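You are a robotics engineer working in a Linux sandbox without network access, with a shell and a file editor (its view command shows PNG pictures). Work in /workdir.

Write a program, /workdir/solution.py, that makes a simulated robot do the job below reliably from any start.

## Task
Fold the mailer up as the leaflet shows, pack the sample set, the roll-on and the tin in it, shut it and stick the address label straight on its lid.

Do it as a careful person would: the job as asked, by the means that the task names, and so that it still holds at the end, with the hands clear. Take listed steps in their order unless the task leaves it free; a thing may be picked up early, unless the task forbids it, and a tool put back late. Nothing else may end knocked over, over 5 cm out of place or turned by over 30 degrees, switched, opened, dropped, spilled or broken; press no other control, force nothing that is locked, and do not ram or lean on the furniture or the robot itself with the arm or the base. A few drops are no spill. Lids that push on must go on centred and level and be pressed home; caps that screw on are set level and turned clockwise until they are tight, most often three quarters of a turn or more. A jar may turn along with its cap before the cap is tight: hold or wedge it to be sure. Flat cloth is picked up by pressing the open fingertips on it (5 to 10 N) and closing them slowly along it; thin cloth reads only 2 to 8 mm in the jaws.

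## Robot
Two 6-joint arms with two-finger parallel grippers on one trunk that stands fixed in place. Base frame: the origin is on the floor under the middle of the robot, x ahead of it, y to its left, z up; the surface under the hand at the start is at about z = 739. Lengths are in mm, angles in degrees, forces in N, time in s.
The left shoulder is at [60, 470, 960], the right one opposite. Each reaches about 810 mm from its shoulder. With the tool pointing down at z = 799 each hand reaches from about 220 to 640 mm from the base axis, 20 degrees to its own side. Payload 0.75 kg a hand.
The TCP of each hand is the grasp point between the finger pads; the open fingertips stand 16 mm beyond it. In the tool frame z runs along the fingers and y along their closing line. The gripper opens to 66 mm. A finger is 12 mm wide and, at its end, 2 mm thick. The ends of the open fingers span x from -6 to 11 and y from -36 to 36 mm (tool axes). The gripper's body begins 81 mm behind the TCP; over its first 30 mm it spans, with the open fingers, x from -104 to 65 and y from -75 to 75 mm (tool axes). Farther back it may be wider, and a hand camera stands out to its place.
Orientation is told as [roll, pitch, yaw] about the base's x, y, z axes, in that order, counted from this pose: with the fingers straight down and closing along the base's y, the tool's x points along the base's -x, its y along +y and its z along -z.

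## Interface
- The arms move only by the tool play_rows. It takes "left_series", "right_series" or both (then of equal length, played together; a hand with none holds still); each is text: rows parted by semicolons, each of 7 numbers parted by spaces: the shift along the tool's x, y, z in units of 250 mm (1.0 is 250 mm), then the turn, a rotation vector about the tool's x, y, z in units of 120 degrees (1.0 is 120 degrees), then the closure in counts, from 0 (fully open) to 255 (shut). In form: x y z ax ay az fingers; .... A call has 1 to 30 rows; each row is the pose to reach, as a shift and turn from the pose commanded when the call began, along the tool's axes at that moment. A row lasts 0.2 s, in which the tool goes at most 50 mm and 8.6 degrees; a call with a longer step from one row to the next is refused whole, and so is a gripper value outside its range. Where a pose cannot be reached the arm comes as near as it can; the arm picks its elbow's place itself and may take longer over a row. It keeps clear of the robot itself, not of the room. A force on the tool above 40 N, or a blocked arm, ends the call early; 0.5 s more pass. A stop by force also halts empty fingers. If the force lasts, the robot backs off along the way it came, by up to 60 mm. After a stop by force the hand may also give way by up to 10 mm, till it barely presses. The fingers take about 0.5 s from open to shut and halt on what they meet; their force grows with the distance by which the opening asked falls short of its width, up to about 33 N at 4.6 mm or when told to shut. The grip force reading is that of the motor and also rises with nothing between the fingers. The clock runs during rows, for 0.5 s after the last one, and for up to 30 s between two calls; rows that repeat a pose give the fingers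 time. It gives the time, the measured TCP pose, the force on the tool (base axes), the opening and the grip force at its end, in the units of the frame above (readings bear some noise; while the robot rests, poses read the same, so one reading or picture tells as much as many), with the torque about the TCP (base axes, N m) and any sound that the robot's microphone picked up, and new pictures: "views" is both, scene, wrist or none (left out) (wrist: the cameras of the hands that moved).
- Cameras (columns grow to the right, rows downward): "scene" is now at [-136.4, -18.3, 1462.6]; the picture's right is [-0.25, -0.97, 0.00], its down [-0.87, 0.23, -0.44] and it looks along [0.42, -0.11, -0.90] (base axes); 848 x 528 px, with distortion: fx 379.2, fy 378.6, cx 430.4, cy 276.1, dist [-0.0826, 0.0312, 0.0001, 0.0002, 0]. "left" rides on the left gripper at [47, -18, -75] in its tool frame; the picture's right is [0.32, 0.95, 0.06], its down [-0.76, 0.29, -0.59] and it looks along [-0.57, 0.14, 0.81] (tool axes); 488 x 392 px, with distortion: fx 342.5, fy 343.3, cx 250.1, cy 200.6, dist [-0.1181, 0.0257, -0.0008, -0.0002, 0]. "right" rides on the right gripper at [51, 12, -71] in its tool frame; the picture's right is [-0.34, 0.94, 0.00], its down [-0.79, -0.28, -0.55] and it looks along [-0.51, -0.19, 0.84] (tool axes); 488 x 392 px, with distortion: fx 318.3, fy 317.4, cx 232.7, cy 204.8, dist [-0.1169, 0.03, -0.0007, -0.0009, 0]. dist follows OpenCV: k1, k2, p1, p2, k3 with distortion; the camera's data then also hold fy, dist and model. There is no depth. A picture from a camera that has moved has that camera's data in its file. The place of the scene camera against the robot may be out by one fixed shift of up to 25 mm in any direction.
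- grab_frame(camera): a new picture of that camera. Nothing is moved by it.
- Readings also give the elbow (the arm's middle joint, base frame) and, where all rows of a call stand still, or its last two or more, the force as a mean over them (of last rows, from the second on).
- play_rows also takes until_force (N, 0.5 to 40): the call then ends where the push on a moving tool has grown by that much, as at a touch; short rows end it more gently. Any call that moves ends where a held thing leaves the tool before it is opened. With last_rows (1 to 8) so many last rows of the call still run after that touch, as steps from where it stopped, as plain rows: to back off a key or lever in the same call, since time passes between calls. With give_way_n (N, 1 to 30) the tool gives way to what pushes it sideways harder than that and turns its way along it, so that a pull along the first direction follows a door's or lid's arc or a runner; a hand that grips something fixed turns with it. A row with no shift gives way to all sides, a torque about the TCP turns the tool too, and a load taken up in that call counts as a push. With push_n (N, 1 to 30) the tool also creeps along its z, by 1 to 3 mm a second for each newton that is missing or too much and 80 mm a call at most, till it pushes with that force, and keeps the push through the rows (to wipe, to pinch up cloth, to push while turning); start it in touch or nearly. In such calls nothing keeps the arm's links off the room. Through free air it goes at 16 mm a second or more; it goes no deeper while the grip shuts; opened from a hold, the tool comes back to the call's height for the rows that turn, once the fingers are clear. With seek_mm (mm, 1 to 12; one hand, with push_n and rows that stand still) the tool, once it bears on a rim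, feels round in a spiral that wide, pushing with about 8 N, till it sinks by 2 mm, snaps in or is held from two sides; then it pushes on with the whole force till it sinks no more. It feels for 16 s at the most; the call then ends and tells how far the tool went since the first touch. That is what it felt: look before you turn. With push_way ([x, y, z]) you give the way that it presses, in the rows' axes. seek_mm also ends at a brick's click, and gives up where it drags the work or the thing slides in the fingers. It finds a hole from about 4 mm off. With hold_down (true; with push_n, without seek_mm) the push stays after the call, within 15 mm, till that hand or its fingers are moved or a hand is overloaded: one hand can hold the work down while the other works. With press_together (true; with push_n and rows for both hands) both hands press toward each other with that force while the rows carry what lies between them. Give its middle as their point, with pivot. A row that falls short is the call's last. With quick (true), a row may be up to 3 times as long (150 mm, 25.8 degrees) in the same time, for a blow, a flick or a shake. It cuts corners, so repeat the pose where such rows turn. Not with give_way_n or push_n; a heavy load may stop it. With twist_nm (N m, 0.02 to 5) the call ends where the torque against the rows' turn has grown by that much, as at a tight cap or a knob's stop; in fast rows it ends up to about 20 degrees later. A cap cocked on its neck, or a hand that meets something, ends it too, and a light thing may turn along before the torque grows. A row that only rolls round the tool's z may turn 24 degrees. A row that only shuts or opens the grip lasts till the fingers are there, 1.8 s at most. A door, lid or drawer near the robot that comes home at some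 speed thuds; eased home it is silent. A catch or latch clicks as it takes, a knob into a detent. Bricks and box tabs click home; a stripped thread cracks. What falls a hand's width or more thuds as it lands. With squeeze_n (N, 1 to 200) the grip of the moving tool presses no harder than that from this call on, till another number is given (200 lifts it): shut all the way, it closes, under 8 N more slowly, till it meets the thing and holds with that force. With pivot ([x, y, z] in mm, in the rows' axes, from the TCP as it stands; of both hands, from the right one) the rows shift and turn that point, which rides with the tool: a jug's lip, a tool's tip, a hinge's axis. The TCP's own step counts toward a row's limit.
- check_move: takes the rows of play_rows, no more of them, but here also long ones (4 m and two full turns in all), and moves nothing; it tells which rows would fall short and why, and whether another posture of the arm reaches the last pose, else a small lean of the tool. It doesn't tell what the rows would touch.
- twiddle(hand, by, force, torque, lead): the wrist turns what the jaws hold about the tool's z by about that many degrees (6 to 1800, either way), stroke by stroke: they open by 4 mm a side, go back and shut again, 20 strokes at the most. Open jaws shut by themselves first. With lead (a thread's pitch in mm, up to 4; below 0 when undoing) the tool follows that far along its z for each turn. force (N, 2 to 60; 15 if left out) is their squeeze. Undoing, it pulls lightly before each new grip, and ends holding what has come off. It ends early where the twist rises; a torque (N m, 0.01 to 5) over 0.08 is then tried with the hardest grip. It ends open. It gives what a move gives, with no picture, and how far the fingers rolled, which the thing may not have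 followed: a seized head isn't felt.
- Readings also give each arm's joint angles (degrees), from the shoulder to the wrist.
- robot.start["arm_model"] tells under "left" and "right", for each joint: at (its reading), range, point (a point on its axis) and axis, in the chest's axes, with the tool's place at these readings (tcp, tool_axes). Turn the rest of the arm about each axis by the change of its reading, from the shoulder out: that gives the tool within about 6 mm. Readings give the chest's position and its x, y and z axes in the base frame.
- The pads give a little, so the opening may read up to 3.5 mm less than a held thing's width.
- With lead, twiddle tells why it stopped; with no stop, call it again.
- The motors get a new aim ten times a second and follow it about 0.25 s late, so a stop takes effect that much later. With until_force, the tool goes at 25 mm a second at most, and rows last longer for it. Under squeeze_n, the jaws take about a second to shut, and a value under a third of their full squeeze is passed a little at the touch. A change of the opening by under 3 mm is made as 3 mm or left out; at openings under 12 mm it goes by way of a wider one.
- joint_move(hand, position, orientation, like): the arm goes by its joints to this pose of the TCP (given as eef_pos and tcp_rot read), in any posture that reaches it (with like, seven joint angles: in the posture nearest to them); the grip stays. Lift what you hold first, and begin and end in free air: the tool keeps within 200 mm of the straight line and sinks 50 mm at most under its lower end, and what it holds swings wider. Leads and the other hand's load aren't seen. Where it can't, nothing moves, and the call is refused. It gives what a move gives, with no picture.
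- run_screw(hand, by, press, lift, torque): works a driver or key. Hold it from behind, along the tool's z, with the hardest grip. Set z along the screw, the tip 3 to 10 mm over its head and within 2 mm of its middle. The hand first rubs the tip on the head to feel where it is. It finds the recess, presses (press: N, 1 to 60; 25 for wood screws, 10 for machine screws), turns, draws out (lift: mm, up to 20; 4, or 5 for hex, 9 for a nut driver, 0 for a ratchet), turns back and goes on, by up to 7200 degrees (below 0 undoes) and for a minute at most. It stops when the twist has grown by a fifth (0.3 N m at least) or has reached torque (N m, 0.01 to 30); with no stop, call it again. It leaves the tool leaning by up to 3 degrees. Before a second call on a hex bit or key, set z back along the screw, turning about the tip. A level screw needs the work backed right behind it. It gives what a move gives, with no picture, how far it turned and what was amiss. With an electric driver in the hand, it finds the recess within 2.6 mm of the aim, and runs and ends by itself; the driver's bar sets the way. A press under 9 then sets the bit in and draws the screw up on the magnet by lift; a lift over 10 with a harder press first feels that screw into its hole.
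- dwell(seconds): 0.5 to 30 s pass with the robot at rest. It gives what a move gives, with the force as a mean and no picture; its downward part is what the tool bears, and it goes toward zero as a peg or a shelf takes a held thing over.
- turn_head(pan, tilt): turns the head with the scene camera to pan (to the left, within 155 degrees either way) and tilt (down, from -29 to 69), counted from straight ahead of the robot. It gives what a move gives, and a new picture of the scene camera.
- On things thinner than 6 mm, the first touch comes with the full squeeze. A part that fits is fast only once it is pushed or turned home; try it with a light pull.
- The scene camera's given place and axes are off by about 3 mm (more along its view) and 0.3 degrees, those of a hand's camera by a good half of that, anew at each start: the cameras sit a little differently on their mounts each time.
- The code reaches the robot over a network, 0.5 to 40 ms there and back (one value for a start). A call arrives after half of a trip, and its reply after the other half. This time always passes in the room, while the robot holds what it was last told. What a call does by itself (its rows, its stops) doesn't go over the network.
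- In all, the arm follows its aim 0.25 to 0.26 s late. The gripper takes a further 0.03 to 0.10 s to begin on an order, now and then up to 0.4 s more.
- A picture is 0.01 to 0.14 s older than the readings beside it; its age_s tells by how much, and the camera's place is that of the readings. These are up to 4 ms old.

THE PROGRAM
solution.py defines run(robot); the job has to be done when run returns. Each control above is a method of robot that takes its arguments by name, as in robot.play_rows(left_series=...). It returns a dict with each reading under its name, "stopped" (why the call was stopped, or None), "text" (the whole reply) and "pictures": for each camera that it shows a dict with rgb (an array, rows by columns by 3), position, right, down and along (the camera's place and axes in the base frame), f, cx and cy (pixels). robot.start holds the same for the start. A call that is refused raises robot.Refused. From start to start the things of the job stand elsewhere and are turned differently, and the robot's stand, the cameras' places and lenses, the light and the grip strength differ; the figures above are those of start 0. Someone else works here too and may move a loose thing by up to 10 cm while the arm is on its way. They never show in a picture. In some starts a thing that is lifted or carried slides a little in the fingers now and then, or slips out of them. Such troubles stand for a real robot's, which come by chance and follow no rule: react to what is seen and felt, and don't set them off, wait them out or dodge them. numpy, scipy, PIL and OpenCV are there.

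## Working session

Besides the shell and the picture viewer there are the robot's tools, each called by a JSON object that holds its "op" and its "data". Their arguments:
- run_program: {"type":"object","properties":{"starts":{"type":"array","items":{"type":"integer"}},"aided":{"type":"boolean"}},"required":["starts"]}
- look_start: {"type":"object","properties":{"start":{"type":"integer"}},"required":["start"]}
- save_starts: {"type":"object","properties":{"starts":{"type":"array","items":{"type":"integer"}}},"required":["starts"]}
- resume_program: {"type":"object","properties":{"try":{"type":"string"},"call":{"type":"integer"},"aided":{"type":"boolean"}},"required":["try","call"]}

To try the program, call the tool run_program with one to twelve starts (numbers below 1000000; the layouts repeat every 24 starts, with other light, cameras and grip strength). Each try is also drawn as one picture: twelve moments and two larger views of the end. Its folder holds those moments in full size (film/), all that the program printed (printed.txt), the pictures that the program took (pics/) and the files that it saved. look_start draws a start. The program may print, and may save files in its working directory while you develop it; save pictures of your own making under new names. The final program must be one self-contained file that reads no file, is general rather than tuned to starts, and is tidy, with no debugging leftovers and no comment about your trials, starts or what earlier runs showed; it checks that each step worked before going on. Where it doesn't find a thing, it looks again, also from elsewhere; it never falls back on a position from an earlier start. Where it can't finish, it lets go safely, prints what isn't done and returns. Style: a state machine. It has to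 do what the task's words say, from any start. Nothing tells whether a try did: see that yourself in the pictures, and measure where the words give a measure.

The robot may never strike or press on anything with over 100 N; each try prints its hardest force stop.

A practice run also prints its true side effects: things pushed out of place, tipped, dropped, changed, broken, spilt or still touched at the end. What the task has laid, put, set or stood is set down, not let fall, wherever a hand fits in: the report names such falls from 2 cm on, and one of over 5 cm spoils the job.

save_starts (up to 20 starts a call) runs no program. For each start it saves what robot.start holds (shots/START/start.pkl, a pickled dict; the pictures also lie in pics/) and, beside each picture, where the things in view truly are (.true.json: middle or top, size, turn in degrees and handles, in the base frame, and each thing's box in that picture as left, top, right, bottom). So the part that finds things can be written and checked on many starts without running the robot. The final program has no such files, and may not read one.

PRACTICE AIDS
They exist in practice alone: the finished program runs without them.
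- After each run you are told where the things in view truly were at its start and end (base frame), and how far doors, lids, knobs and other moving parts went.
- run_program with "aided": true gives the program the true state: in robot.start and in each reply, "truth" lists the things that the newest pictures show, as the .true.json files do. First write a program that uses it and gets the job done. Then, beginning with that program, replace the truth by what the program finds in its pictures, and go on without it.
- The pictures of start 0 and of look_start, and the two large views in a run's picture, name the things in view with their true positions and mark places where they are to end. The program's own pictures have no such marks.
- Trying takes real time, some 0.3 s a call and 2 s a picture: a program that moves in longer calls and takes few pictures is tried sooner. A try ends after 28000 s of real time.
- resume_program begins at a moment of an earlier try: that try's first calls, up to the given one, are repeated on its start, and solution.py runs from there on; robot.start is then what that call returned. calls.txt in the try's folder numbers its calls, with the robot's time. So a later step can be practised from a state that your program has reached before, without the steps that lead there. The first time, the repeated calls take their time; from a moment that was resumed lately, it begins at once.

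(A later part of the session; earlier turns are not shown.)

```bash
cd /workdir/dev; for f in ../runs/06[34]*/out.txt; do echo -n "${f:8:11} "; sed -n '/## .*FOLD_LEFT_EARS/,/## .*FOLD_LID/p' $f | grep -a -E "left tool|bear_down|release:104" | sed -E 's/^ +[0-9]+ [0-9]+s ([a-z_]+:[0-9]+).*(\(left tool\)).*/\1 LT/; s/^ +[0-9]+ [0-9]+s ([a-z_]+):.*\[(.) lag ([-0-9,]+) F ([-0-9,]+).*/\1 \2 \3 F\4/' | tr '\n' ';' ; echo; done; ./show 064_start49 378 396 170
```

```text
063_start24 bear_down R 0,0,0 F6,7,16;release L 9,3,12 F-2,0,-4;roll_side:413 LT;release R 8,6,24 F-1,0,-3;
063_start25 bear_down R 0,0,0 F2,2,18;release L 3,0,3 F-1,0,-3;roll_side:413 LT;release R 8,10,26 F-1,-1,-3;
063_start26 bear_down R 0,0,0 F2,5,17;release L 8,0,14 F-1,0,-4;release R 1,1,2 F0,-1,-4;
063_start27 bear_down R 0,0,0 F5,7,20;release L 9,1,14 F-1,0,-4;release R 2,1,2 F0,0,-3;
063_start29 bear_down R 0,0,0 F2,6,17;release L 9,-4,22 F0,0,-4;roll_side:413 LT;release R 8,11,27 F0,2,-3;
063_start30 bear_down R 0,0,0 F2,5,17;release L 8,0,14 F-2,0,-4;roll_side:413 LT;release R 8,8,24 F0,0,-4;
063_start4/ bear_down R 0,0,0 F4,7,18;release L 8,2,13 F-1,0,-4;release R 2,2,4 F0,-1,-4;
063_start9/ bear_down R 0,0,0 F2,6,18;release L 7,-1,19 F0,0,-3;roll_side:413 LT;release R 8,8,25 F0,0,-4;
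064_start31 bear_down R 0,0,0 F5,6,15;release L 8,0,16 F0,0,-3;release R 0,1,2 F0,-1,-3;
064_start32 bear_down R 0,0,0 F4,6,17;release L 8,-1,16 F-2,0,-4;roll_side:415 LT;release R 9,8,26 F2,2,-3;
064_start33 bear_down R 0,0,0 F3,9,17;release L 2,-1,2 F0,1,-3;roll_side:415 LT;release R 10,11,26 F1,0,-4;
064_start34 bear_down R 0,0,-1 F3,6,15;release L 3,-1,2 F0,1,-3;release R 2,2,4 F2,0,-4;
064_start35 
064_start48 bear_down R 0,0,0 F6,7,15;release L 6,-2,14 F-1,0,-3;roll_side:415 LT;release R 9,9,26 F0,0,-2;
064_start49 bear_down R 0,0,0 F4,6,20;release L 1,0,2 F0,1,-3;roll_side:415 LT;release R 10,8,25 F0,0,-4;
064_start54 bear_down R 0,0,0 F6,8,17;release L 1,0,2 F-1,0,-3;release R 2,2,3 F1,-1,-3;
  378 616s raise_side:387  q 24,-8,121,-155,-54,10
  379 617s raise_side:387  [L lag -3,1,-1 F 1,0,2 o66]
# 382 raise_side:387 (386 -11 y0) rwt:94 riw:85 ERR 0,-1,0 rwt-8 riw+9
  383 620s raise_side:389  [L lag -2,2,-1 F 1,0,1 o66]
  384 622s raise_side:390 (387 -16 y0 t3) low:0 [R lag -1,-2,-3 F 4,5,-4 o2]
  385 623s raise_side:391 (388 -18 y0 t3) low:6 lwt:4 liw:3 [L lag -1,2,0 F 0,2,-4 o66]
  386 624s raise_side:392 (388 -19 y0) low:10 lwt:5 liw:5 [R lag 1,-7,-1 F -5,-10,22 o2]
  387 629s raise_side:393 low:89 lwt:88 liw:12 lfe:90 [L lag 2,-1,0 F 1,0,2 o66]
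  388 638s raise_side:394 lwt:90 liw:10
  389 640s raise_side:395 lwt:52 liw:2 [L lag 1,1,2 F 5,-3,-2 o66]
# 392 raise_side:397 (388 -19 y0) low:89 lwt:52 liw:2 rwt:94 riw:85 ERR 0,0,-1 lwt-11 liw+14 rwt-8 riw+9
  393 646s roll_side:412 (388 -18 y0) low:49 [L lag 1,2,0 F -4,0,2 o0]
  394 651s roll_side:413 low:80 lwt:85 liw:23 lbe:90 [L lag 2,1,-2 F 0,7,23 o58]
  395 660s roll_side:414 low:81 lwt:76 liw:38 lbe:91
  396 663s roll_side:415 (387 -16 y0) low:88 liw:81 lfe:89 lbe:89 (left tool) [L lag -1,1,-5 F 1,-2,1 o22]
```

```bash
cd /workdir && ls dev dev/src && wc -l dev/src/*.py && cat dev/src/30_motion.py
```

```text
dev:
S.py
__pycache__
blank.py
build.py
cal0.pkl
cal1.pkl
clr.py
core.py
crop.py
d1.py
d2.py
d3.py
des.py
e_.py
ed.py
exp.py
fin
harness.py
l0.py
l1.py
lab.py
last
lines.pkl
loader.py
mont.py
o1
o2
old_hands3.py
old_hands7.py
old_harness7.py
ov
p2.sh
pre1.py
q1.py
q2.py
q3.py
q4.py
show
sim.py
src
t1.py
t10.py
t11.py
t12.py
t13.py
t14.py
t15.py
t16.py
t17.py
t18.py
t19.py
t2.py
t20.py
t21.py
t22.py
t23.py
t24.py
t25.py
t26.py
t27.py
t28.py
t29.py
t3.py
t30.py
t31.py
t32.py
t32b.py
t33.py
t34.py
t35.py
t36.py
t4.py
t5.py
t6.py
t7.py
t8.py
t9.py
top.py
viz.py

dev/src:
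10_core.py
15_pictures.py
20_mailer.py
30_motion.py
40_finding.py
50_eyes.py
60_hands.py
70_carrying.py
80_job.py
   148 dev/src/10_core.py
   146 dev/src/15_pictures.py
   160 dev/src/20_mailer.py
   275 dev/src/30_motion.py
   260 dev/src/40_finding.py
   169 dev/src/50_eyes.py
   488 dev/src/60_hands.py
   318 dev/src/70_carrying.py
   262 dev/src/80_job.py
  2226 total
# ---------------------------------------------------------------- moving the arms

class Trouble(Exception):
    """A step did not work."""


class Refusal(Trouble):
    """The robot would not take a call."""


def check(condition, complaint):
    if not condition:
        raise Trouble(complaint)


Hold = Enum("Hold", "PRESS FRONT_WALL BACK_WALL GOODS LABEL")
# Low and high corners of the gripper's rail, motor, two cameras and wrist, in the tool's axes.
HAND_BOXES = (((-22, -75, -97), (17, 75, -73)), ((-36, -50, -97), (0, 50, -85)), ((-117, -23, -135), (10, 23, -95)),
              ((38, -28, -95), (68, 28, -70)), ((-30, -30, -220), (30, 30, -135)))
HAND_BODY = np.concatenate([list(itertools.product(*map(steps, low, high, [14] * 3))) for low, high in HAND_BOXES])


def hand_points(opening):
    """Points all over the hand, in the tool's axes."""
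    return np.concatenate([HAND_BODY, [(x * (6 + 0.35 * back), y * (opening / 2 + 2 + 0.35 * back), FINGERTIP - back)
                                       for x in (-1, 0, 1) for y in (-1, 1) for back in range(0, 70, 11)]])


@dataclass
class Way:
    """A pose of the TCP, with the opening of the jaws and the force that the tool is to exert there."""

    pose: np.ndarray
    opening: float = 0.0
    push: np.ndarray = field(default_factory=lambda: np.zeros(3))

    def carried(self, T):
        return Way(T @ self.pose, self.opening, T[:3, :3] @ self.push)

    def shifted(self, shift):
        return Way(pose(shift) @ self.pose, self.opening)

    def raised(self, height):
        return self.shifted((0, 0, height))

    def withdrawn(self, distance):
        return self.shifted(-distance * self.pose[:3, 2])

    def opened(self, opening):
        return replace(self, opening=opening)

    def pushing(self, force):
        return replace(self, push=np.array(force, float))

    def toward(self, other, t):
        return Way(blend(self.pose, other.pose, t), self.opening + (other.opening - self.opening) * t,
                   self.push + (other.push - self.push) * t)


def attitude(spin=0.0, lean=0.0, toward=0.0):
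    """Tool axes: pointing down, spun about the upright, the wrist then leant toward a compass heading."""
    return turn((-sin(toward), cos(toward), 0), lean) @ turn("z", spin) @ TOOL_DOWN


def fingertip_at(point, axes, opening=0.0, finger=0):
    """The way that puts the end of one finger's pad (-1, +1), or the middle between them (0), on a point."""
    return Way(pose(point, axes) @ pose((0, -finger * opening / 2, -FINGERTIP)), opening)


class Arm:
    """One arm. Aims are true poses over the table; commands lead them by the sag and friction of the joints."""

    SAG = vec(0, 0.28, 0.1, 0, 0, 0)
    SAG_PER_LEVER = vec(0, 3.15, 2.45, 3.0, 1.6, 0)
    FRICTION = vec(0.32, 0.02, 0.36, 0.3, 0.2, 0.35)
    FRICTION_PER_LEVER = vec(0, 1.8, 0.75, 0, 0, 0)
    GIVE = vec(0.8, 0.2, 0.28, 0.7, 1.0, 5.0)

    def __init__(self, start, side):
        self.side = side
        self.joints = Kinematics(start, side)
        self.footing = pose((0, 0, -ROUGH_TABLE_HEIGHT))
        self.offsets = np.zeros(6)
        self.shoulder = self.joints.points[0, :2]
        self.hold = None
        self.read(start)
        self.camera = inverse(self.reading) @ Picture(start["pictures"][side]).T
        self.command = self.reading
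        self.aim = Way(self.pose, self.opening)

    def read(self, reply):
        self.reading = read_pose(reply, self.side)
        self.q = self.joints.solve(self.reading, np.array(reply[self.side + "_joint angles"])[self.joints.used])[0]
        self.force = np.array(reply[self.side + "_force"])
        self.opening = reply[self.side + "_opening"]

    def pose_at(self, q):
        return self.footing @ self.joints.forward(q + self.offsets)[0]

    @property
    def pose(self):
        return self.pose_at(self.q)

    @property
    def holding(self):
        """The command that keeps the arm where it is, as after a stop."""
        return self.joints.forward(self.q + self.lead(self.q, np.zeros(3))[0])[0]

    @property
    def lag(self):
        return self.pose[:3, 3] - self.aim.pose[:3, 3]

    def angles_for(self, T, near):
        q, miss = self.joints.solve(inverse(self.footing) @ T, near + self.offsets)
        return q - self.offsets, miss

    def lead(self, q, push):
        """How far the command has to lead each joint to stand at q, and how much more to move it."""
        tool, points, axes = self.joints.forward(q)
        speeds = np.cross(axes, tool[:3, 3] - points) / 1000
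        wrist = np.cross(axes, points[4] - points)[:, 2] / 1000 * (np.arange(6) < 3)
        lever = (wrist + speeds[:, 2]) / 2
        return (self.SAG + self.SAG_PER_LEVER * lever + self.GIVE * (speeds @ push),
                self.FRICTION + self.FRICTION_PER_LEVER * np.abs(lever))

    def commands(self, ways):
        q = self.q
        lead, friction = self.lead(q, self.aim.push)
        sense = np.clip((self.joints.solve(self.command, q)[0] - lead - q) / friction, -1, 1)
        before = self.angles_for(self.aim.pose, q)[0] + lead
        commands = []
        for way in ways:
            q, miss = self.angles_for(way.pose, q)
            if miss > 2:
                raise Trouble(f"the {self.side} arm does not reach {way.pose[:3, 3].round()}")
            lead, friction = self.lead(q, way.push)
            sense = np.clip(sense + (q + lead - before) / 0.12, -1, 1)
            before = q + lead
            low, high = self.joints.range.T
            commands.append(self.joints.forward(np.clip(before + friction * sense, low + 1, high - 1))[0])
        return commands

    def room(self, q, ways):
        """How far (degrees, up to 20) the joints stay from their limits when they follow these ways from q."""
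        room, (low, high) = 20.0, self.joints.range.T
        for way in in_rows({self.side: ways}, {self.side: ways[0]}, 400, 20)[self.side]:
            previous, (q, miss) = q, self.angles_for(way.pose, q)
            room = min(room, (q - low).min() - miss, (high - q).min() - miss, 80 - np.abs(q - previous).max(), 20 - 20 * miss)
            if room < 0:
                break
        return room

    def postures(self, ways):
        """Joint angles at the first of these ways from which all of them can be followed, each with its room."""
        for wrist in ((0, 50, 0), (0, 50, 120), (0, 50, -120), (0, -40, 0), (0, -40, 120), (0, -40, -120)):
            q = self.angles_for(ways[0].pose, vec(45, 35, 85, *wrist))[0]
            room = self.room(q, ways)
            if room > 1:
                yield q, room

    def can_follow(self, ways):
        return any(room > 2.5 for _, room in self.postures(ways))

    def posture_for(self, ways):
        postures = list(self.postures(ways))
        check(postures, f"the {self.side} arm has no posture for {ways[-1].pose[:3, 3].round()}")
        return max(postures, key=lambda posture: posture[1] - np.abs(posture[0] - self.q).max() / 40)[0]


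def in_rows(paths, starts, speed, swing=6.5):
    """Cuts the paths of one or both hands, way by way in step, into rows of 0.2 s."""
    rows = {side: [] for side in paths}
    last = dict(starts)
    for i in range(max(map(len, paths.values()))):
        goal = {side: path[min(i, len(path) - 1)] for side, path in paths.items()}
        count = 1
        for side in paths:
            distance, angle = gap(last[side].pose, goal[side].pose)
            count = max(count, math.ceil(distance / (0.2 * speed) - 0.01), math.ceil(angle / swing - 0.01))
        for side in paths:
            rows[side] += [last[side].toward(goal[side], (k + 1) / count) for k in range(count)]
        last = goal
    return rows


def shortfall(reply):
    """What a reply tells of rows that were out of reach by more than a little."""
    text = " ".join(f"{key}: {value}" for key, value in reply.items() if "out of reach" in key)
    misses = np.array(re.findall(r"short by ([\d.]+) mm and ([\d.]+) degrees", text), float)
    return "" if misses.size and np.all(misses < (6, 3)) else text


class Rig:
    """Both arms, and the calls that move them."""

    def __init__(self, robot):
        self.robot = robot
        self.arms = {side: Arm(robot.start, side) for side in SIDES}
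        self.reply = robot.start
        self.clicks = 0

    def call(self, control, **arguments):
        try:
            self.reply = getattr(self.robot, control)(**arguments)
        except self.robot.Refused as refusal:
            raise Refusal(f"{control} was refused: {refusal}") from None
        self.clicks += str(self.reply.get("heard")).count("click")
        for side, arm in self.arms.items():
            if side + "_eef_pos" in self.reply:
                arm.read(self.reply)
        return self.reply

    def wait(self, seconds):
        self.call("dwell", seconds=seconds)

    def move(self, side, *ways, speed=160, **options):
        self.move_both({side: ways}, speed, **options)

    def move_both(self, paths, speed=160, **options):
        aims = in_rows(paths, {side: self.arms[side].aim for side in paths}, speed)
        rows = {side: [Way(T, way.opening) for T, way in zip(self.arms[side].commands(ways), ways)] for side, ways in aims.items()}
        while all(rows.values()):
            rows = in_rows(rows, {side: Way(self.arms[side].command, self.arms[side].aim.opening) for side in paths}, 240, 8.4)
            done = self.play({side: ways[:30] for side, ways in rows.items()}, options)
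            rows = {side: ways[done:] for side, ways in rows.items()}
        for side, ways in aims.items():
            self.arms[side].aim = ways[-1]

    def play(self, rows, options):
        """Plays rows of commands and tells how many were played; card sliding out of the jaws only interrupts them."""
        series = {}
        for side, ways in rows.items():
            lines = []
            for way in ways:
                step = inverse(self.arms[side].command) @ way.pose
                numbers = np.r_[step[:3, 3] / 250, rotvec(step[:3, :3]) / 120]
                closure = round(255 * (1 - np.clip(way.opening / FULL_OPENING, 0, 1)))
                lines.append(" ".join(f"{number:.6f}" for number in numbers) + f" {closure}")
            series[side + "_series"] = ";".join(lines)
        reply = self.call("play_rows", **series, **options)
        stopped = reply["stopped"] or shortfall(reply)
        row = re.search(r"stopped in row (\d+)", stopped)
        done = min(int(row[1]), len(lines)) if row else len(lines)
        for side, ways in rows.items():
            arm = self.arms[side]
            arm.command = arm.holding if stopped else ways[-1].pose
            arm.aim = Way(arm.pose, ways[done - 1].opening)
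        if stopped and ("left the tool" not in stopped or any(self.arms[side].hold == Hold.GOODS for side in rows)):
            raise Trouble(f"the move was stopped: {stopped}")
        return done

    def swing(self, side, ways):
        """Goes through free air to the first of these ways, in a posture that suits all of them."""
        arm = self.arms[side]
        start, goal = arm.q, arm.posture_for(ways)
        try:
            self.move_joints(side, goal)
        except Refusal:
            for share in (0.3, 0.7, 1.0):
                self.move_joints(side, start + share * (goal - start))
        arm.aim = Way(ways[0].pose, arm.aim.opening)

    def move_joints(self, side, q):
        arm = self.arms[side]
        q = np.clip(q + arm.lead(q, np.zeros(3))[0], *(arm.joints.range + (1, -1)).T)
        command = arm.joints.forward(q)[0]
        like = np.zeros(7)
        like[arm.joints.used] = q
        orientation = Rotation.from_matrix(command[:3, :3] @ TOOL_DOWN).as_euler("xyz", degrees=True)
        reply = self.call("joint_move", hand=side, position=command[:3, 3].tolist(), orientation=orientation.tolist(),
                          like=like.tolist())
        arm.command = arm.holding if reply["stopped"] else command
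        arm.aim = Way(arm.pose, arm.aim.opening)
        if reply["stopped"]:
            raise Trouble(f"the move was stopped: {reply['stopped']}")
```

```bash
cd /workdir && cat dev/src/70_carrying.py
```

```text
# ---------------------------------------------------------------- the goods and the label

TABLE = Grid((190, -200), (700, 460), 4)
GOODS_SQUEEZE = 12
PACKING_RAKES = (15, 21, 9)
PARKING_RAKES = (20, 10, 30, 0, 40, -15)
PACKING_WIDTH = 152
PACKING_TILT = 15
LABEL_SPOT = (2, -17)
LID_HEIGHT = 72


def room_around(polygons):
    """How far (mm) each cell of the table is from the nearest of these outlines."""
    return np.minimum(cv2.distanceTransform(1 - TABLE.cover(polygons), cv2.DIST_L2, 5) * TABLE.step, 99)


def room_for(solid, yaw, room):
    """The least room under the solid, for each cell of the table on which it might be set."""
    footprint = Grid((-64, -64), (65, 65), TABLE.step).cover([solid.moved(spot(0, 0, yaw)).corners()])
    return cv2.erode(np.float32(room), footprint)


def unwound(place):
    """The heading of a place, counted within the range through which the left wrist can roll."""
    return wrap(heading(place[:3, 0]) + 30) - 30


def swept(outlines, *places):
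    """The outlines at many stages of a slide through these places."""
    return [apply(blend(a, b, t), np.insert(outline, 2, 0, 1))
            for a, b in zip(places, places[1:]) for t in np.linspace(0, 1, 12) for outline in outlines]


class Carrying(Hands):
    """The left hand's work with the goods."""

    def plan_parking(self, needed, wanted):
        """The moves that get all goods out of the room that is needed now and, if they can, out of that wanted later."""
        points, needed, wanted = TABLE.points(), room_around(needed), room_around(wanted)
        to_leaflet = -15 - apply(inverse(self.eyes.leaflet), points)[..., 1]
        awkward = (np.interp(points[..., 0], (266, 274, 500, 540), (9000, 70, 20, 0)) + 9000 * (to_leaflet < 36)
                   + np.interp(apply(inverse(self.eyes.table_edge), points)[..., 1], (-50, -33, -29), (0, 30, 9000)))

        def in_the_way(solid):
            under = TABLE.cover([solid.corners()]) > 0
            return 9000 * (needed[under].min(initial=99) < 7) + 1500 * (wanted[under].min(initial=99) < 7)

        def spots(solid, others):
            room = np.minimum.reduce([needed, room_around(other.corners() for other in others) - 4, to_leaflet])
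            for yaw, least_x in ((90, 0), (125, 305), (130, 592)):
                reach = np.linalg.norm(TABLE.xy + 60 * vec(cos(yaw), sin(yaw)) - self.arms["left"].shoulder, axis=-1)
                cost = (100 + awkward + 9000 * (points[..., 0] < least_x) + np.interp(reach, (450, 560, 572, 580), (0, 80, 300, 9000))
                        + np.interp(room_for(solid, yaw, room), (0, 7, 14, 30), (9000, 900, 30, 0))
                        + np.interp(room_for(solid, yaw, wanted), (8, 14), (1500, 0)))
                if cost.min() < 9000:
                    yield cost.min(), spot(*TABLE.xy.reshape(-1, 2)[cost.argmin()], yaw)

        def plans(waiting, parked):
            yield sum(map(in_the_way, waiting.values())), []
            for name, solid in waiting.items():
                rest = {key: other for key, other in waiting.items() if key != name}
                for cost, place in spots(solid, [*rest.values(), *parked]):
                    more, moves = cheapest(plans(rest, [*parked, solid.moved(place)]))
                    yield cost + more, [(name, place), *moves]

        return cheapest(plans(self.eyes.goods, []))[1]

    def clearance(self, way, *but):
        """How far (mm) the hand stays from the things round it."""
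        gaps = []
        for name, (frame, low, high) in self.eyes.obstacles().items():
            points = apply(inverse(frame) @ way.pose, hand_points(way.opening))
            gaps.append(99 if name in but else np.linalg.norm(points - np.clip(points, low, high), axis=1).min())
        return min(gaps)

    def grasp(self, solid, rake):
        axes = attitude() @ turn("y", rake)
        return fingertip_at((0, 0, 3 + 6 * abs(sin(rake))), axes, min(solid.size[1] + 16, FULL_OPENING)).carried(solid.place)

    def viewpoint(self, way):
        """Back from a way and tipped, so that the hand's camera sees all that will lie between the fingers."""
        return Way(way.pose @ pose((0, 0, -160), turn("y", 12)) @ pose((0, 0, 75)), FULL_OPENING)

    def turning(self, solid, place, rake, point):
        """The ways that turn a grasped solid, at a point in the air, till it lies as at this place."""
        return [self.grasp(solid.moved(pose(point, turn("z", yaw))), rake) for yaw in np.linspace(unwound(solid.place), unwound(place), 3)]

    def choose_grasp(self, name, solid, rakes, onward):
        """The hand's yaw against the solid, and its rake, with which it can be taken and carried along the onward ways."""
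        arm, options = self.arms["left"], []
        yaws = itertools.product(range(0, 360, 20), [0]) if solid.round else itertools.product((0, 180), (0, -10, 10))
        for (yaw, skew), (rank, rake) in itertools.product(yaws, enumerate(rakes)):
            turned = solid.turned(yaw + skew)
            way = self.grasp(turned, rake)
            clearance = min(self.clearance(way, name), self.clearance(self.viewpoint(way), name))
            if clearance > 4 and arm.angles_for(way.pose, vec(30, 50, 70, 0, 50, 30 + unwound(turned.place)))[1] < 1:
                ways = [self.viewpoint(way), way, *onward(turned, rake)]
                turning = sum(gap(a.pose, b.pose)[1] for a, b in zip(ways, ways[1:]))
                options.append((rank + abs(skew) + turning / 60 - min(clearance, 15), (yaw + skew, rake), ways))
        options.sort(key=lambda option: option[0])
        return next((choice for _, choice, ways in options if self.can_come_over(*ways)), None)

    def can_come_over(self, way, *then):
        return self.arms["left"].can_follow([self.station("left", way), self.round_lid("left", way), way, *then])

    def come_over(self, way, *then):
        """Takes the hand from its station to a way, round the mailer's upright lid."""
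        self.prepare("left", self.round_lid("left", way), way, *then)
        self.rig.move("left", self.round_lid("left", way), way)

    def look_closely(self, name):
        """Finds one of the goods with the left hand's camera, or else with the scene camera. Tells if it lay as expected."""
        expected = self.eyes.goods[name]
        found = self.eyes.search_near(expected, self.eyes.picture("left"), 40)
        if not found:
            self.leave("left", self.round_lid("left", self.arms["left"].aim))
        self.eyes.goods[name] = found or self.eyes.seek(name, expected, GOODS_AREA, "left")
        return found

    def draw_nearer(self, name, rakes, onward):
        """Slides one of the goods with the fingertips to where it can be grasped, and gives that grasp."""
        solid, arm = self.eyes.goods[name], self.arms["left"]
        start = solid.place[:3, 3]
        low = [corners for corners in self.mailer.corners() if corners[:, 2].min() < 20]
        room = room_around(low + [other.corners() for key, other in self.eyes.goods.items() if key != name])
        toward = heading(arm.shoulder - start[:2])

        def suits(goal, distance):
            stops = [solid.moved(blend(solid.place, goal, 1 + miss / distance)) for miss in (-12, 0)]
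            return (room[TABLE.cover(swept([solid.outline], solid.place, goal)[4:]) > 0].min(initial=99) > 2
                    and apply(inverse(self.eyes.table_edge), goal[:3, 3])[1] < -35
                    and all(self.choose_grasp(name, stop, rakes, onward) for stop in stops))

        def attitudes(point):
            yield from (self.reaching("left", point, spin, veer) for spin, veer in ((toward + 180, 0), (90, -30), (-90, -30), (180, 0)))
            yield from (attitude(way + spin, lean, way) for lean in (30, 50, 62) for way in (0, 45, 75, 95) for spin in (0, -90, 180))

        def slides():
            for distance, swerve in itertools.product(range(30, 181, 25), (0, -25, 25, -50, 50, -90, 90, -135, 135, 180)):
                goal = spot(distance * cos(toward + swerve), distance * sin(toward + swerve)) @ solid.place
                point = start - 9 * unit(goal[:3, 3] - start) + (0, 0, solid.height + 2)
                for axes in attitudes(point) if suits(goal, distance) else ():
                    way = fingertip_at(point, axes)
                    there = way.carried(goal @ inverse(solid.place))
                    ways = [way.raised(110), way, there, there.raised(60)]
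                    if min(self.clearance(way, name) for way in ways) > 6 and self.can_come_over(*ways):
                        yield goal, ways

        goal, ways = next(slides(), (None, None))
        check(ways, f"the {name} lies where it cannot be grasped")
        self.come_over(*ways)
        self.touch_down({"left": ways[1]}, 6)
        self.drag(["left"], solid.place, goal)
        self.eyes.goods[name] = solid.moved(goal)
        self.leave("left", arm.aim.raised(5), arm.aim.raised(60), self.round_lid("left", arm.aim.raised(60)))
        return self.choose_grasp(name, self.eyes.goods[name], rakes, onward)

    def pick_up(self, name, rakes, onward):
        """Shuts the fingers on one of the goods. Gives the ways from there on."""
        arm, choice = self.arms["left"], self.choose_grasp(name, self.eyes.goods[name], rakes, onward)
        yaw, rake = choice or self.draw_nearer(name, rakes, onward)
        expected = self.eyes.goods[name]
        way = self.grasp(expected.turned(yaw), rake)
        self.come_over(self.viewpoint(way), way, *onward(expected.turned(yaw), rake))
        seen = self.look_closely(name)
        check(seen and gap(seen.place, expected.place)[0] < 25, f"the {name} does not lie where it was")
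        way = self.grasp(seen.turned(yaw), rake)
        path = [way.opened(0) for way in (way, *onward(seen.turned(yaw), rake))]
        check(self.clearance(way, name) > 2 and arm.room(arm.q, [arm.aim, *path]) > 1, f"the {name} needs another grasp")
        self.rig.move("left", way.raised(30))
        self.rig.move("left", way.raised(8), way, speed=60)
        check(arm.lag[2] < 6, f"the fingers do not pass the {name}")
        self.rig.move("left", path[0], squeeze_n=GOODS_SQUEEZE)
        self.rig.wait(1)
        check(abs(arm.opening - seen.size[1]) < 7, f"the {name} is not between the fingers")
        return path

    def carry(self, name, path):
        """Carries what the fingers hold to the end of a path and lets go. If the hand is stopped, it sets it back."""
        arm, solid = self.arms["left"], self.eyes.goods[name]
        width, arm.hold = arm.opening, Hold.GOODS
        for reached, way in enumerate(path[1:]):
            try:
                self.rig.move("left", way, speed=120 if reached < len(path) - 3 else 50)
                check(arm.opening > width / 2, f"the {name} has slipped out of the fingers")
            except Trouble:
                arm.hold = None
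                self.rig.move("left", *[Way(arm.pose)] * 5)
                if arm.opening > width / 2:
                    self.rig.move("left", *path[reached::-1], speed=60)
                self.eyes.goods[name] = solid.moved(pose((*arm.pose[:2, 3], 0), solid.place[:3, :3]))
                raise
        arm.hold = None
        self.rig.move("left", path[-1].opened(width + 5.5), squeeze_n=FULL_SQUEEZE)

    def park(self, name, place):
        def onward(solid, rake):
            there = self.grasp(solid.moved(place), rake)
            middle = np.clip((solid.place + place)[:2, 3] / 2, (380, 0), (470, 400))
            return [self.grasp(solid, rake).raised(30), *self.turning(solid, place, rake, (*middle, 30)), *map(there.raised, (30, 8, -1))]

        self.carry(name, self.pick_up(name, PARKING_RAKES, onward))
        self.eyes.goods[name] = self.eyes.goods[name].moved(place)
        way = self.arms["left"].aim
        self.rig.move("left", way.raised(30), self.viewpoint(way))
        if self.look_closely(name):
            self.leave("left", self.round_lid("left", self.viewpoint(way)))

    def next_lane(self, width):
        """Where in the mailer the next of the goods is let go. Beside a wall it is tilted, to keep the hand off that wall."""
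        spans = sorted((solid.corners()[:, 1].min(), solid.corners()[:, 1].max()) for solid in self.eyes.packed.values())
        bounds = [-PACKING_WIDTH / 2, *itertools.chain(*spans), PACKING_WIDTH / 2]
        low, high = max(zip(bounds[::2], bounds[1::2]), key=lambda free: free[1] - free[0])
        if high - low < width + 11:
            return pose((0, 0, CARD + max(solid.height for solid in self.eyes.packed.values())), turn("z", 180))
        middle = max(high - width / 2, low + width / 2, key=abs) if len(self.eyes.goods) > 1 else (low + high) / 2
        side, tilt = np.sign(middle), np.interp(abs(middle) + width / 2, (54, PACKING_WIDTH / 2), (0, PACKING_TILT))
        return pose((0, middle - side * width / 2, CARD), turn("x", side * tilt)) @ spot(0, side * width / 2, 180)

    def pack(self, name):
        lane = self.next_lane(self.eyes.goods[name].size[1])

        def onward(solid, rake):
            place, lifted = self.mailer.place @ lane, self.grasp(solid, rake).raised(30)
            there, beside = self.grasp(solid.moved(place), rake), apply(self.mailer.place, (-50, 222, 125))
            return [lifted, lifted.shifted((0, max(0, beside[1] - solid.place[1, 3]), 95)), *self.turning(solid, place, rake, beside),
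                    there.shifted((-8, 0, 100)), *map(there.raised, (85, 8, -1))]

        self.carry(name, self.pick_up(name, PACKING_RAKES, onward))
        self.eyes.packed[name] = self.eyes.goods.pop(name).moved(spot(*lane[:2, 3]))
        over = self.tip((-25, 0, 137), attitude(180) @ turn("y", PACKING_RAKES[0]), FULL_OPENING)
        self.rig.move("left", *map(self.arms["left"].aim.raised, (25, 90)), over)
        self.eyes.look_inside()
        self.leave("left", over.shifted((0, 150, 20)))


class Labelling(Hands):
    """Takes the label off its feeder and sticks it on the lid."""

    laid = False

    def laying(self, u, z, opening=0.0):
        return self.tip((LABEL_SPOT[0] + u, LABEL_SPOT[1], z), attitude(-90, 62, 180), opening)

    def dabbing(self, u):
        return self.tip((LABEL_SPOT[0] + u, LABEL_SPOT[1], LID_HEIGHT + 1), attitude(-90, 30, 90))

    def peel(self):
        def at_label(x, z, opening=0.0):
            return fingertip_at((x, 0, self.eyes.label.height + z), attitude(-90, 65, 180), opening).carried(self.eyes.label.place)

        self.prepare("right", at_label(-65, 50, FULL_OPENING), at_label(-55, 3), at_label(-LABEL_GRIP, 0))
        self.rig.move("right", at_label(-65, 50, FULL_OPENING))
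        seen = self.eyes.search_near(self.eyes.label, self.eyes.picture("right"), 30)
        check(seen, "the label is no longer where it was")
        self.eyes.label = self.eyes.label.moved(blend(self.eyes.label.place, seen.place, 0.5))
        self.rig.move("right", at_label(-55, 30, 24), at_label(-55, 4, 24), at_label(-LABEL_GRIP, 3, 24), speed=80)
        self.rig.move("right", *(at_label(-LABEL_GRIP, 4, opening) for opening in (12, 6, 0, 0)))
        self.arms["right"].hold = Hold.LABEL
        self.rig.move("right", at_label(-39, 6), at_label(-49, 20), speed=30)
        self.rig.move("right", at_label(-55, 70), speed=50)

    def inspect_label(self):
        """Looks at the label in the right hand with the left hand's camera. Gives how it is shifted and turned in the fingers."""
        arm = self.arms["right"]
        pinch = arm.pose @ pose((0, 0, FINGERTIP), attitude(-90, 90, 180).T)
        fit = fit_held_label(self.eyes.label, pinch, self.eyes.picture("left"))
        if fit.support < 0.5:
            arm.hold = None
            raise Trouble("the label is not in the fingers")
        return spot(*fit.values[:3])

    def stick(self):
        """The right hand lays the label on the lid, and lets go once the left hand has pressed the far end on."""
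        arm, keys = self.arms["right"], ((-20, 150), (-20, 128), (-20, 115), (-23, 98), (-26, 88), (-28, 79))
        down = [self.laying(*key) for key in keys]
        self.prepare("left", self.dabbing(25).withdrawn(105), self.dabbing(25))
        self.rig.move("left", self.dabbing(25).withdrawn(105))
        self.eyes.observe("left")
        if arm.room(arm.q, [arm.aim, *down]) < 2:
            self.rig.swing("right", [self.station("right", down[0]), *down])
        self.rig.move("right", *(self.laying(*key) for key in keys[:2]))
        pinch = self.mailer.place @ spot(LABEL_SPOT[0] - LABEL_GRIP, LABEL_SPOT[1])
        correction = pinch @ inverse(self.inspect_label()) @ inverse(pinch)

        def laying(*key):
            return self.laying(*key).carried(correction)

        self.rig.move("right", *(laying(*key) for key in keys[1:]), speed=30)
        self.dab(25)
        self.rig.move("right", laying(-28, 80, 6), laying(-28, 82, 14), laying(-28, 82, 14))
        arm.hold, self.laid = None, True
        self.rig.move("right", laying(-45, 82, 14), speed=20)
        self.leave("right", laying(-45, 150, 14))
        self.rig.move("left", self.arms["left"].aim.raised(12))

    def smooth(self):
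        """Presses the laid label on along its length. Gives where it lies on the mailer."""
        above = self.dabbing(0).withdrawn(110)
        if gap(self.arms["left"].pose, above.pose)[0] > 150:
            self.prepare("left", above, self.dabbing(0))
            self.rig.move("left", above)
        for u in (0, -27):
            self.dab(u)
            self.rig.move("left", self.dabbing(u).raised(12))
        self.rig.move("left", above)
        self.eyes.observe("left", "lid")
        expected = replace(self.eyes.label, place=self.mailer.place @ spot(*LABEL_SPOT), height=LID_HEIGHT)
        seen = self.eyes.search_near(expected, self.eyes.picture("left"), 40)
        self.leave("left", above)
        seen = seen or self.eyes.search_near(expected, self.eyes.picture("scene"), 40)
        check(seen, "the label is not seen on the lid")
        return inverse(self.mailer.place) @ seen.place

    def dab(self, u):
        way = self.dabbing(u)
        self.rig.move("left", way.raised(11), way.raised(3), way, way.pushing((0, 0, -5)), speed=80)
```

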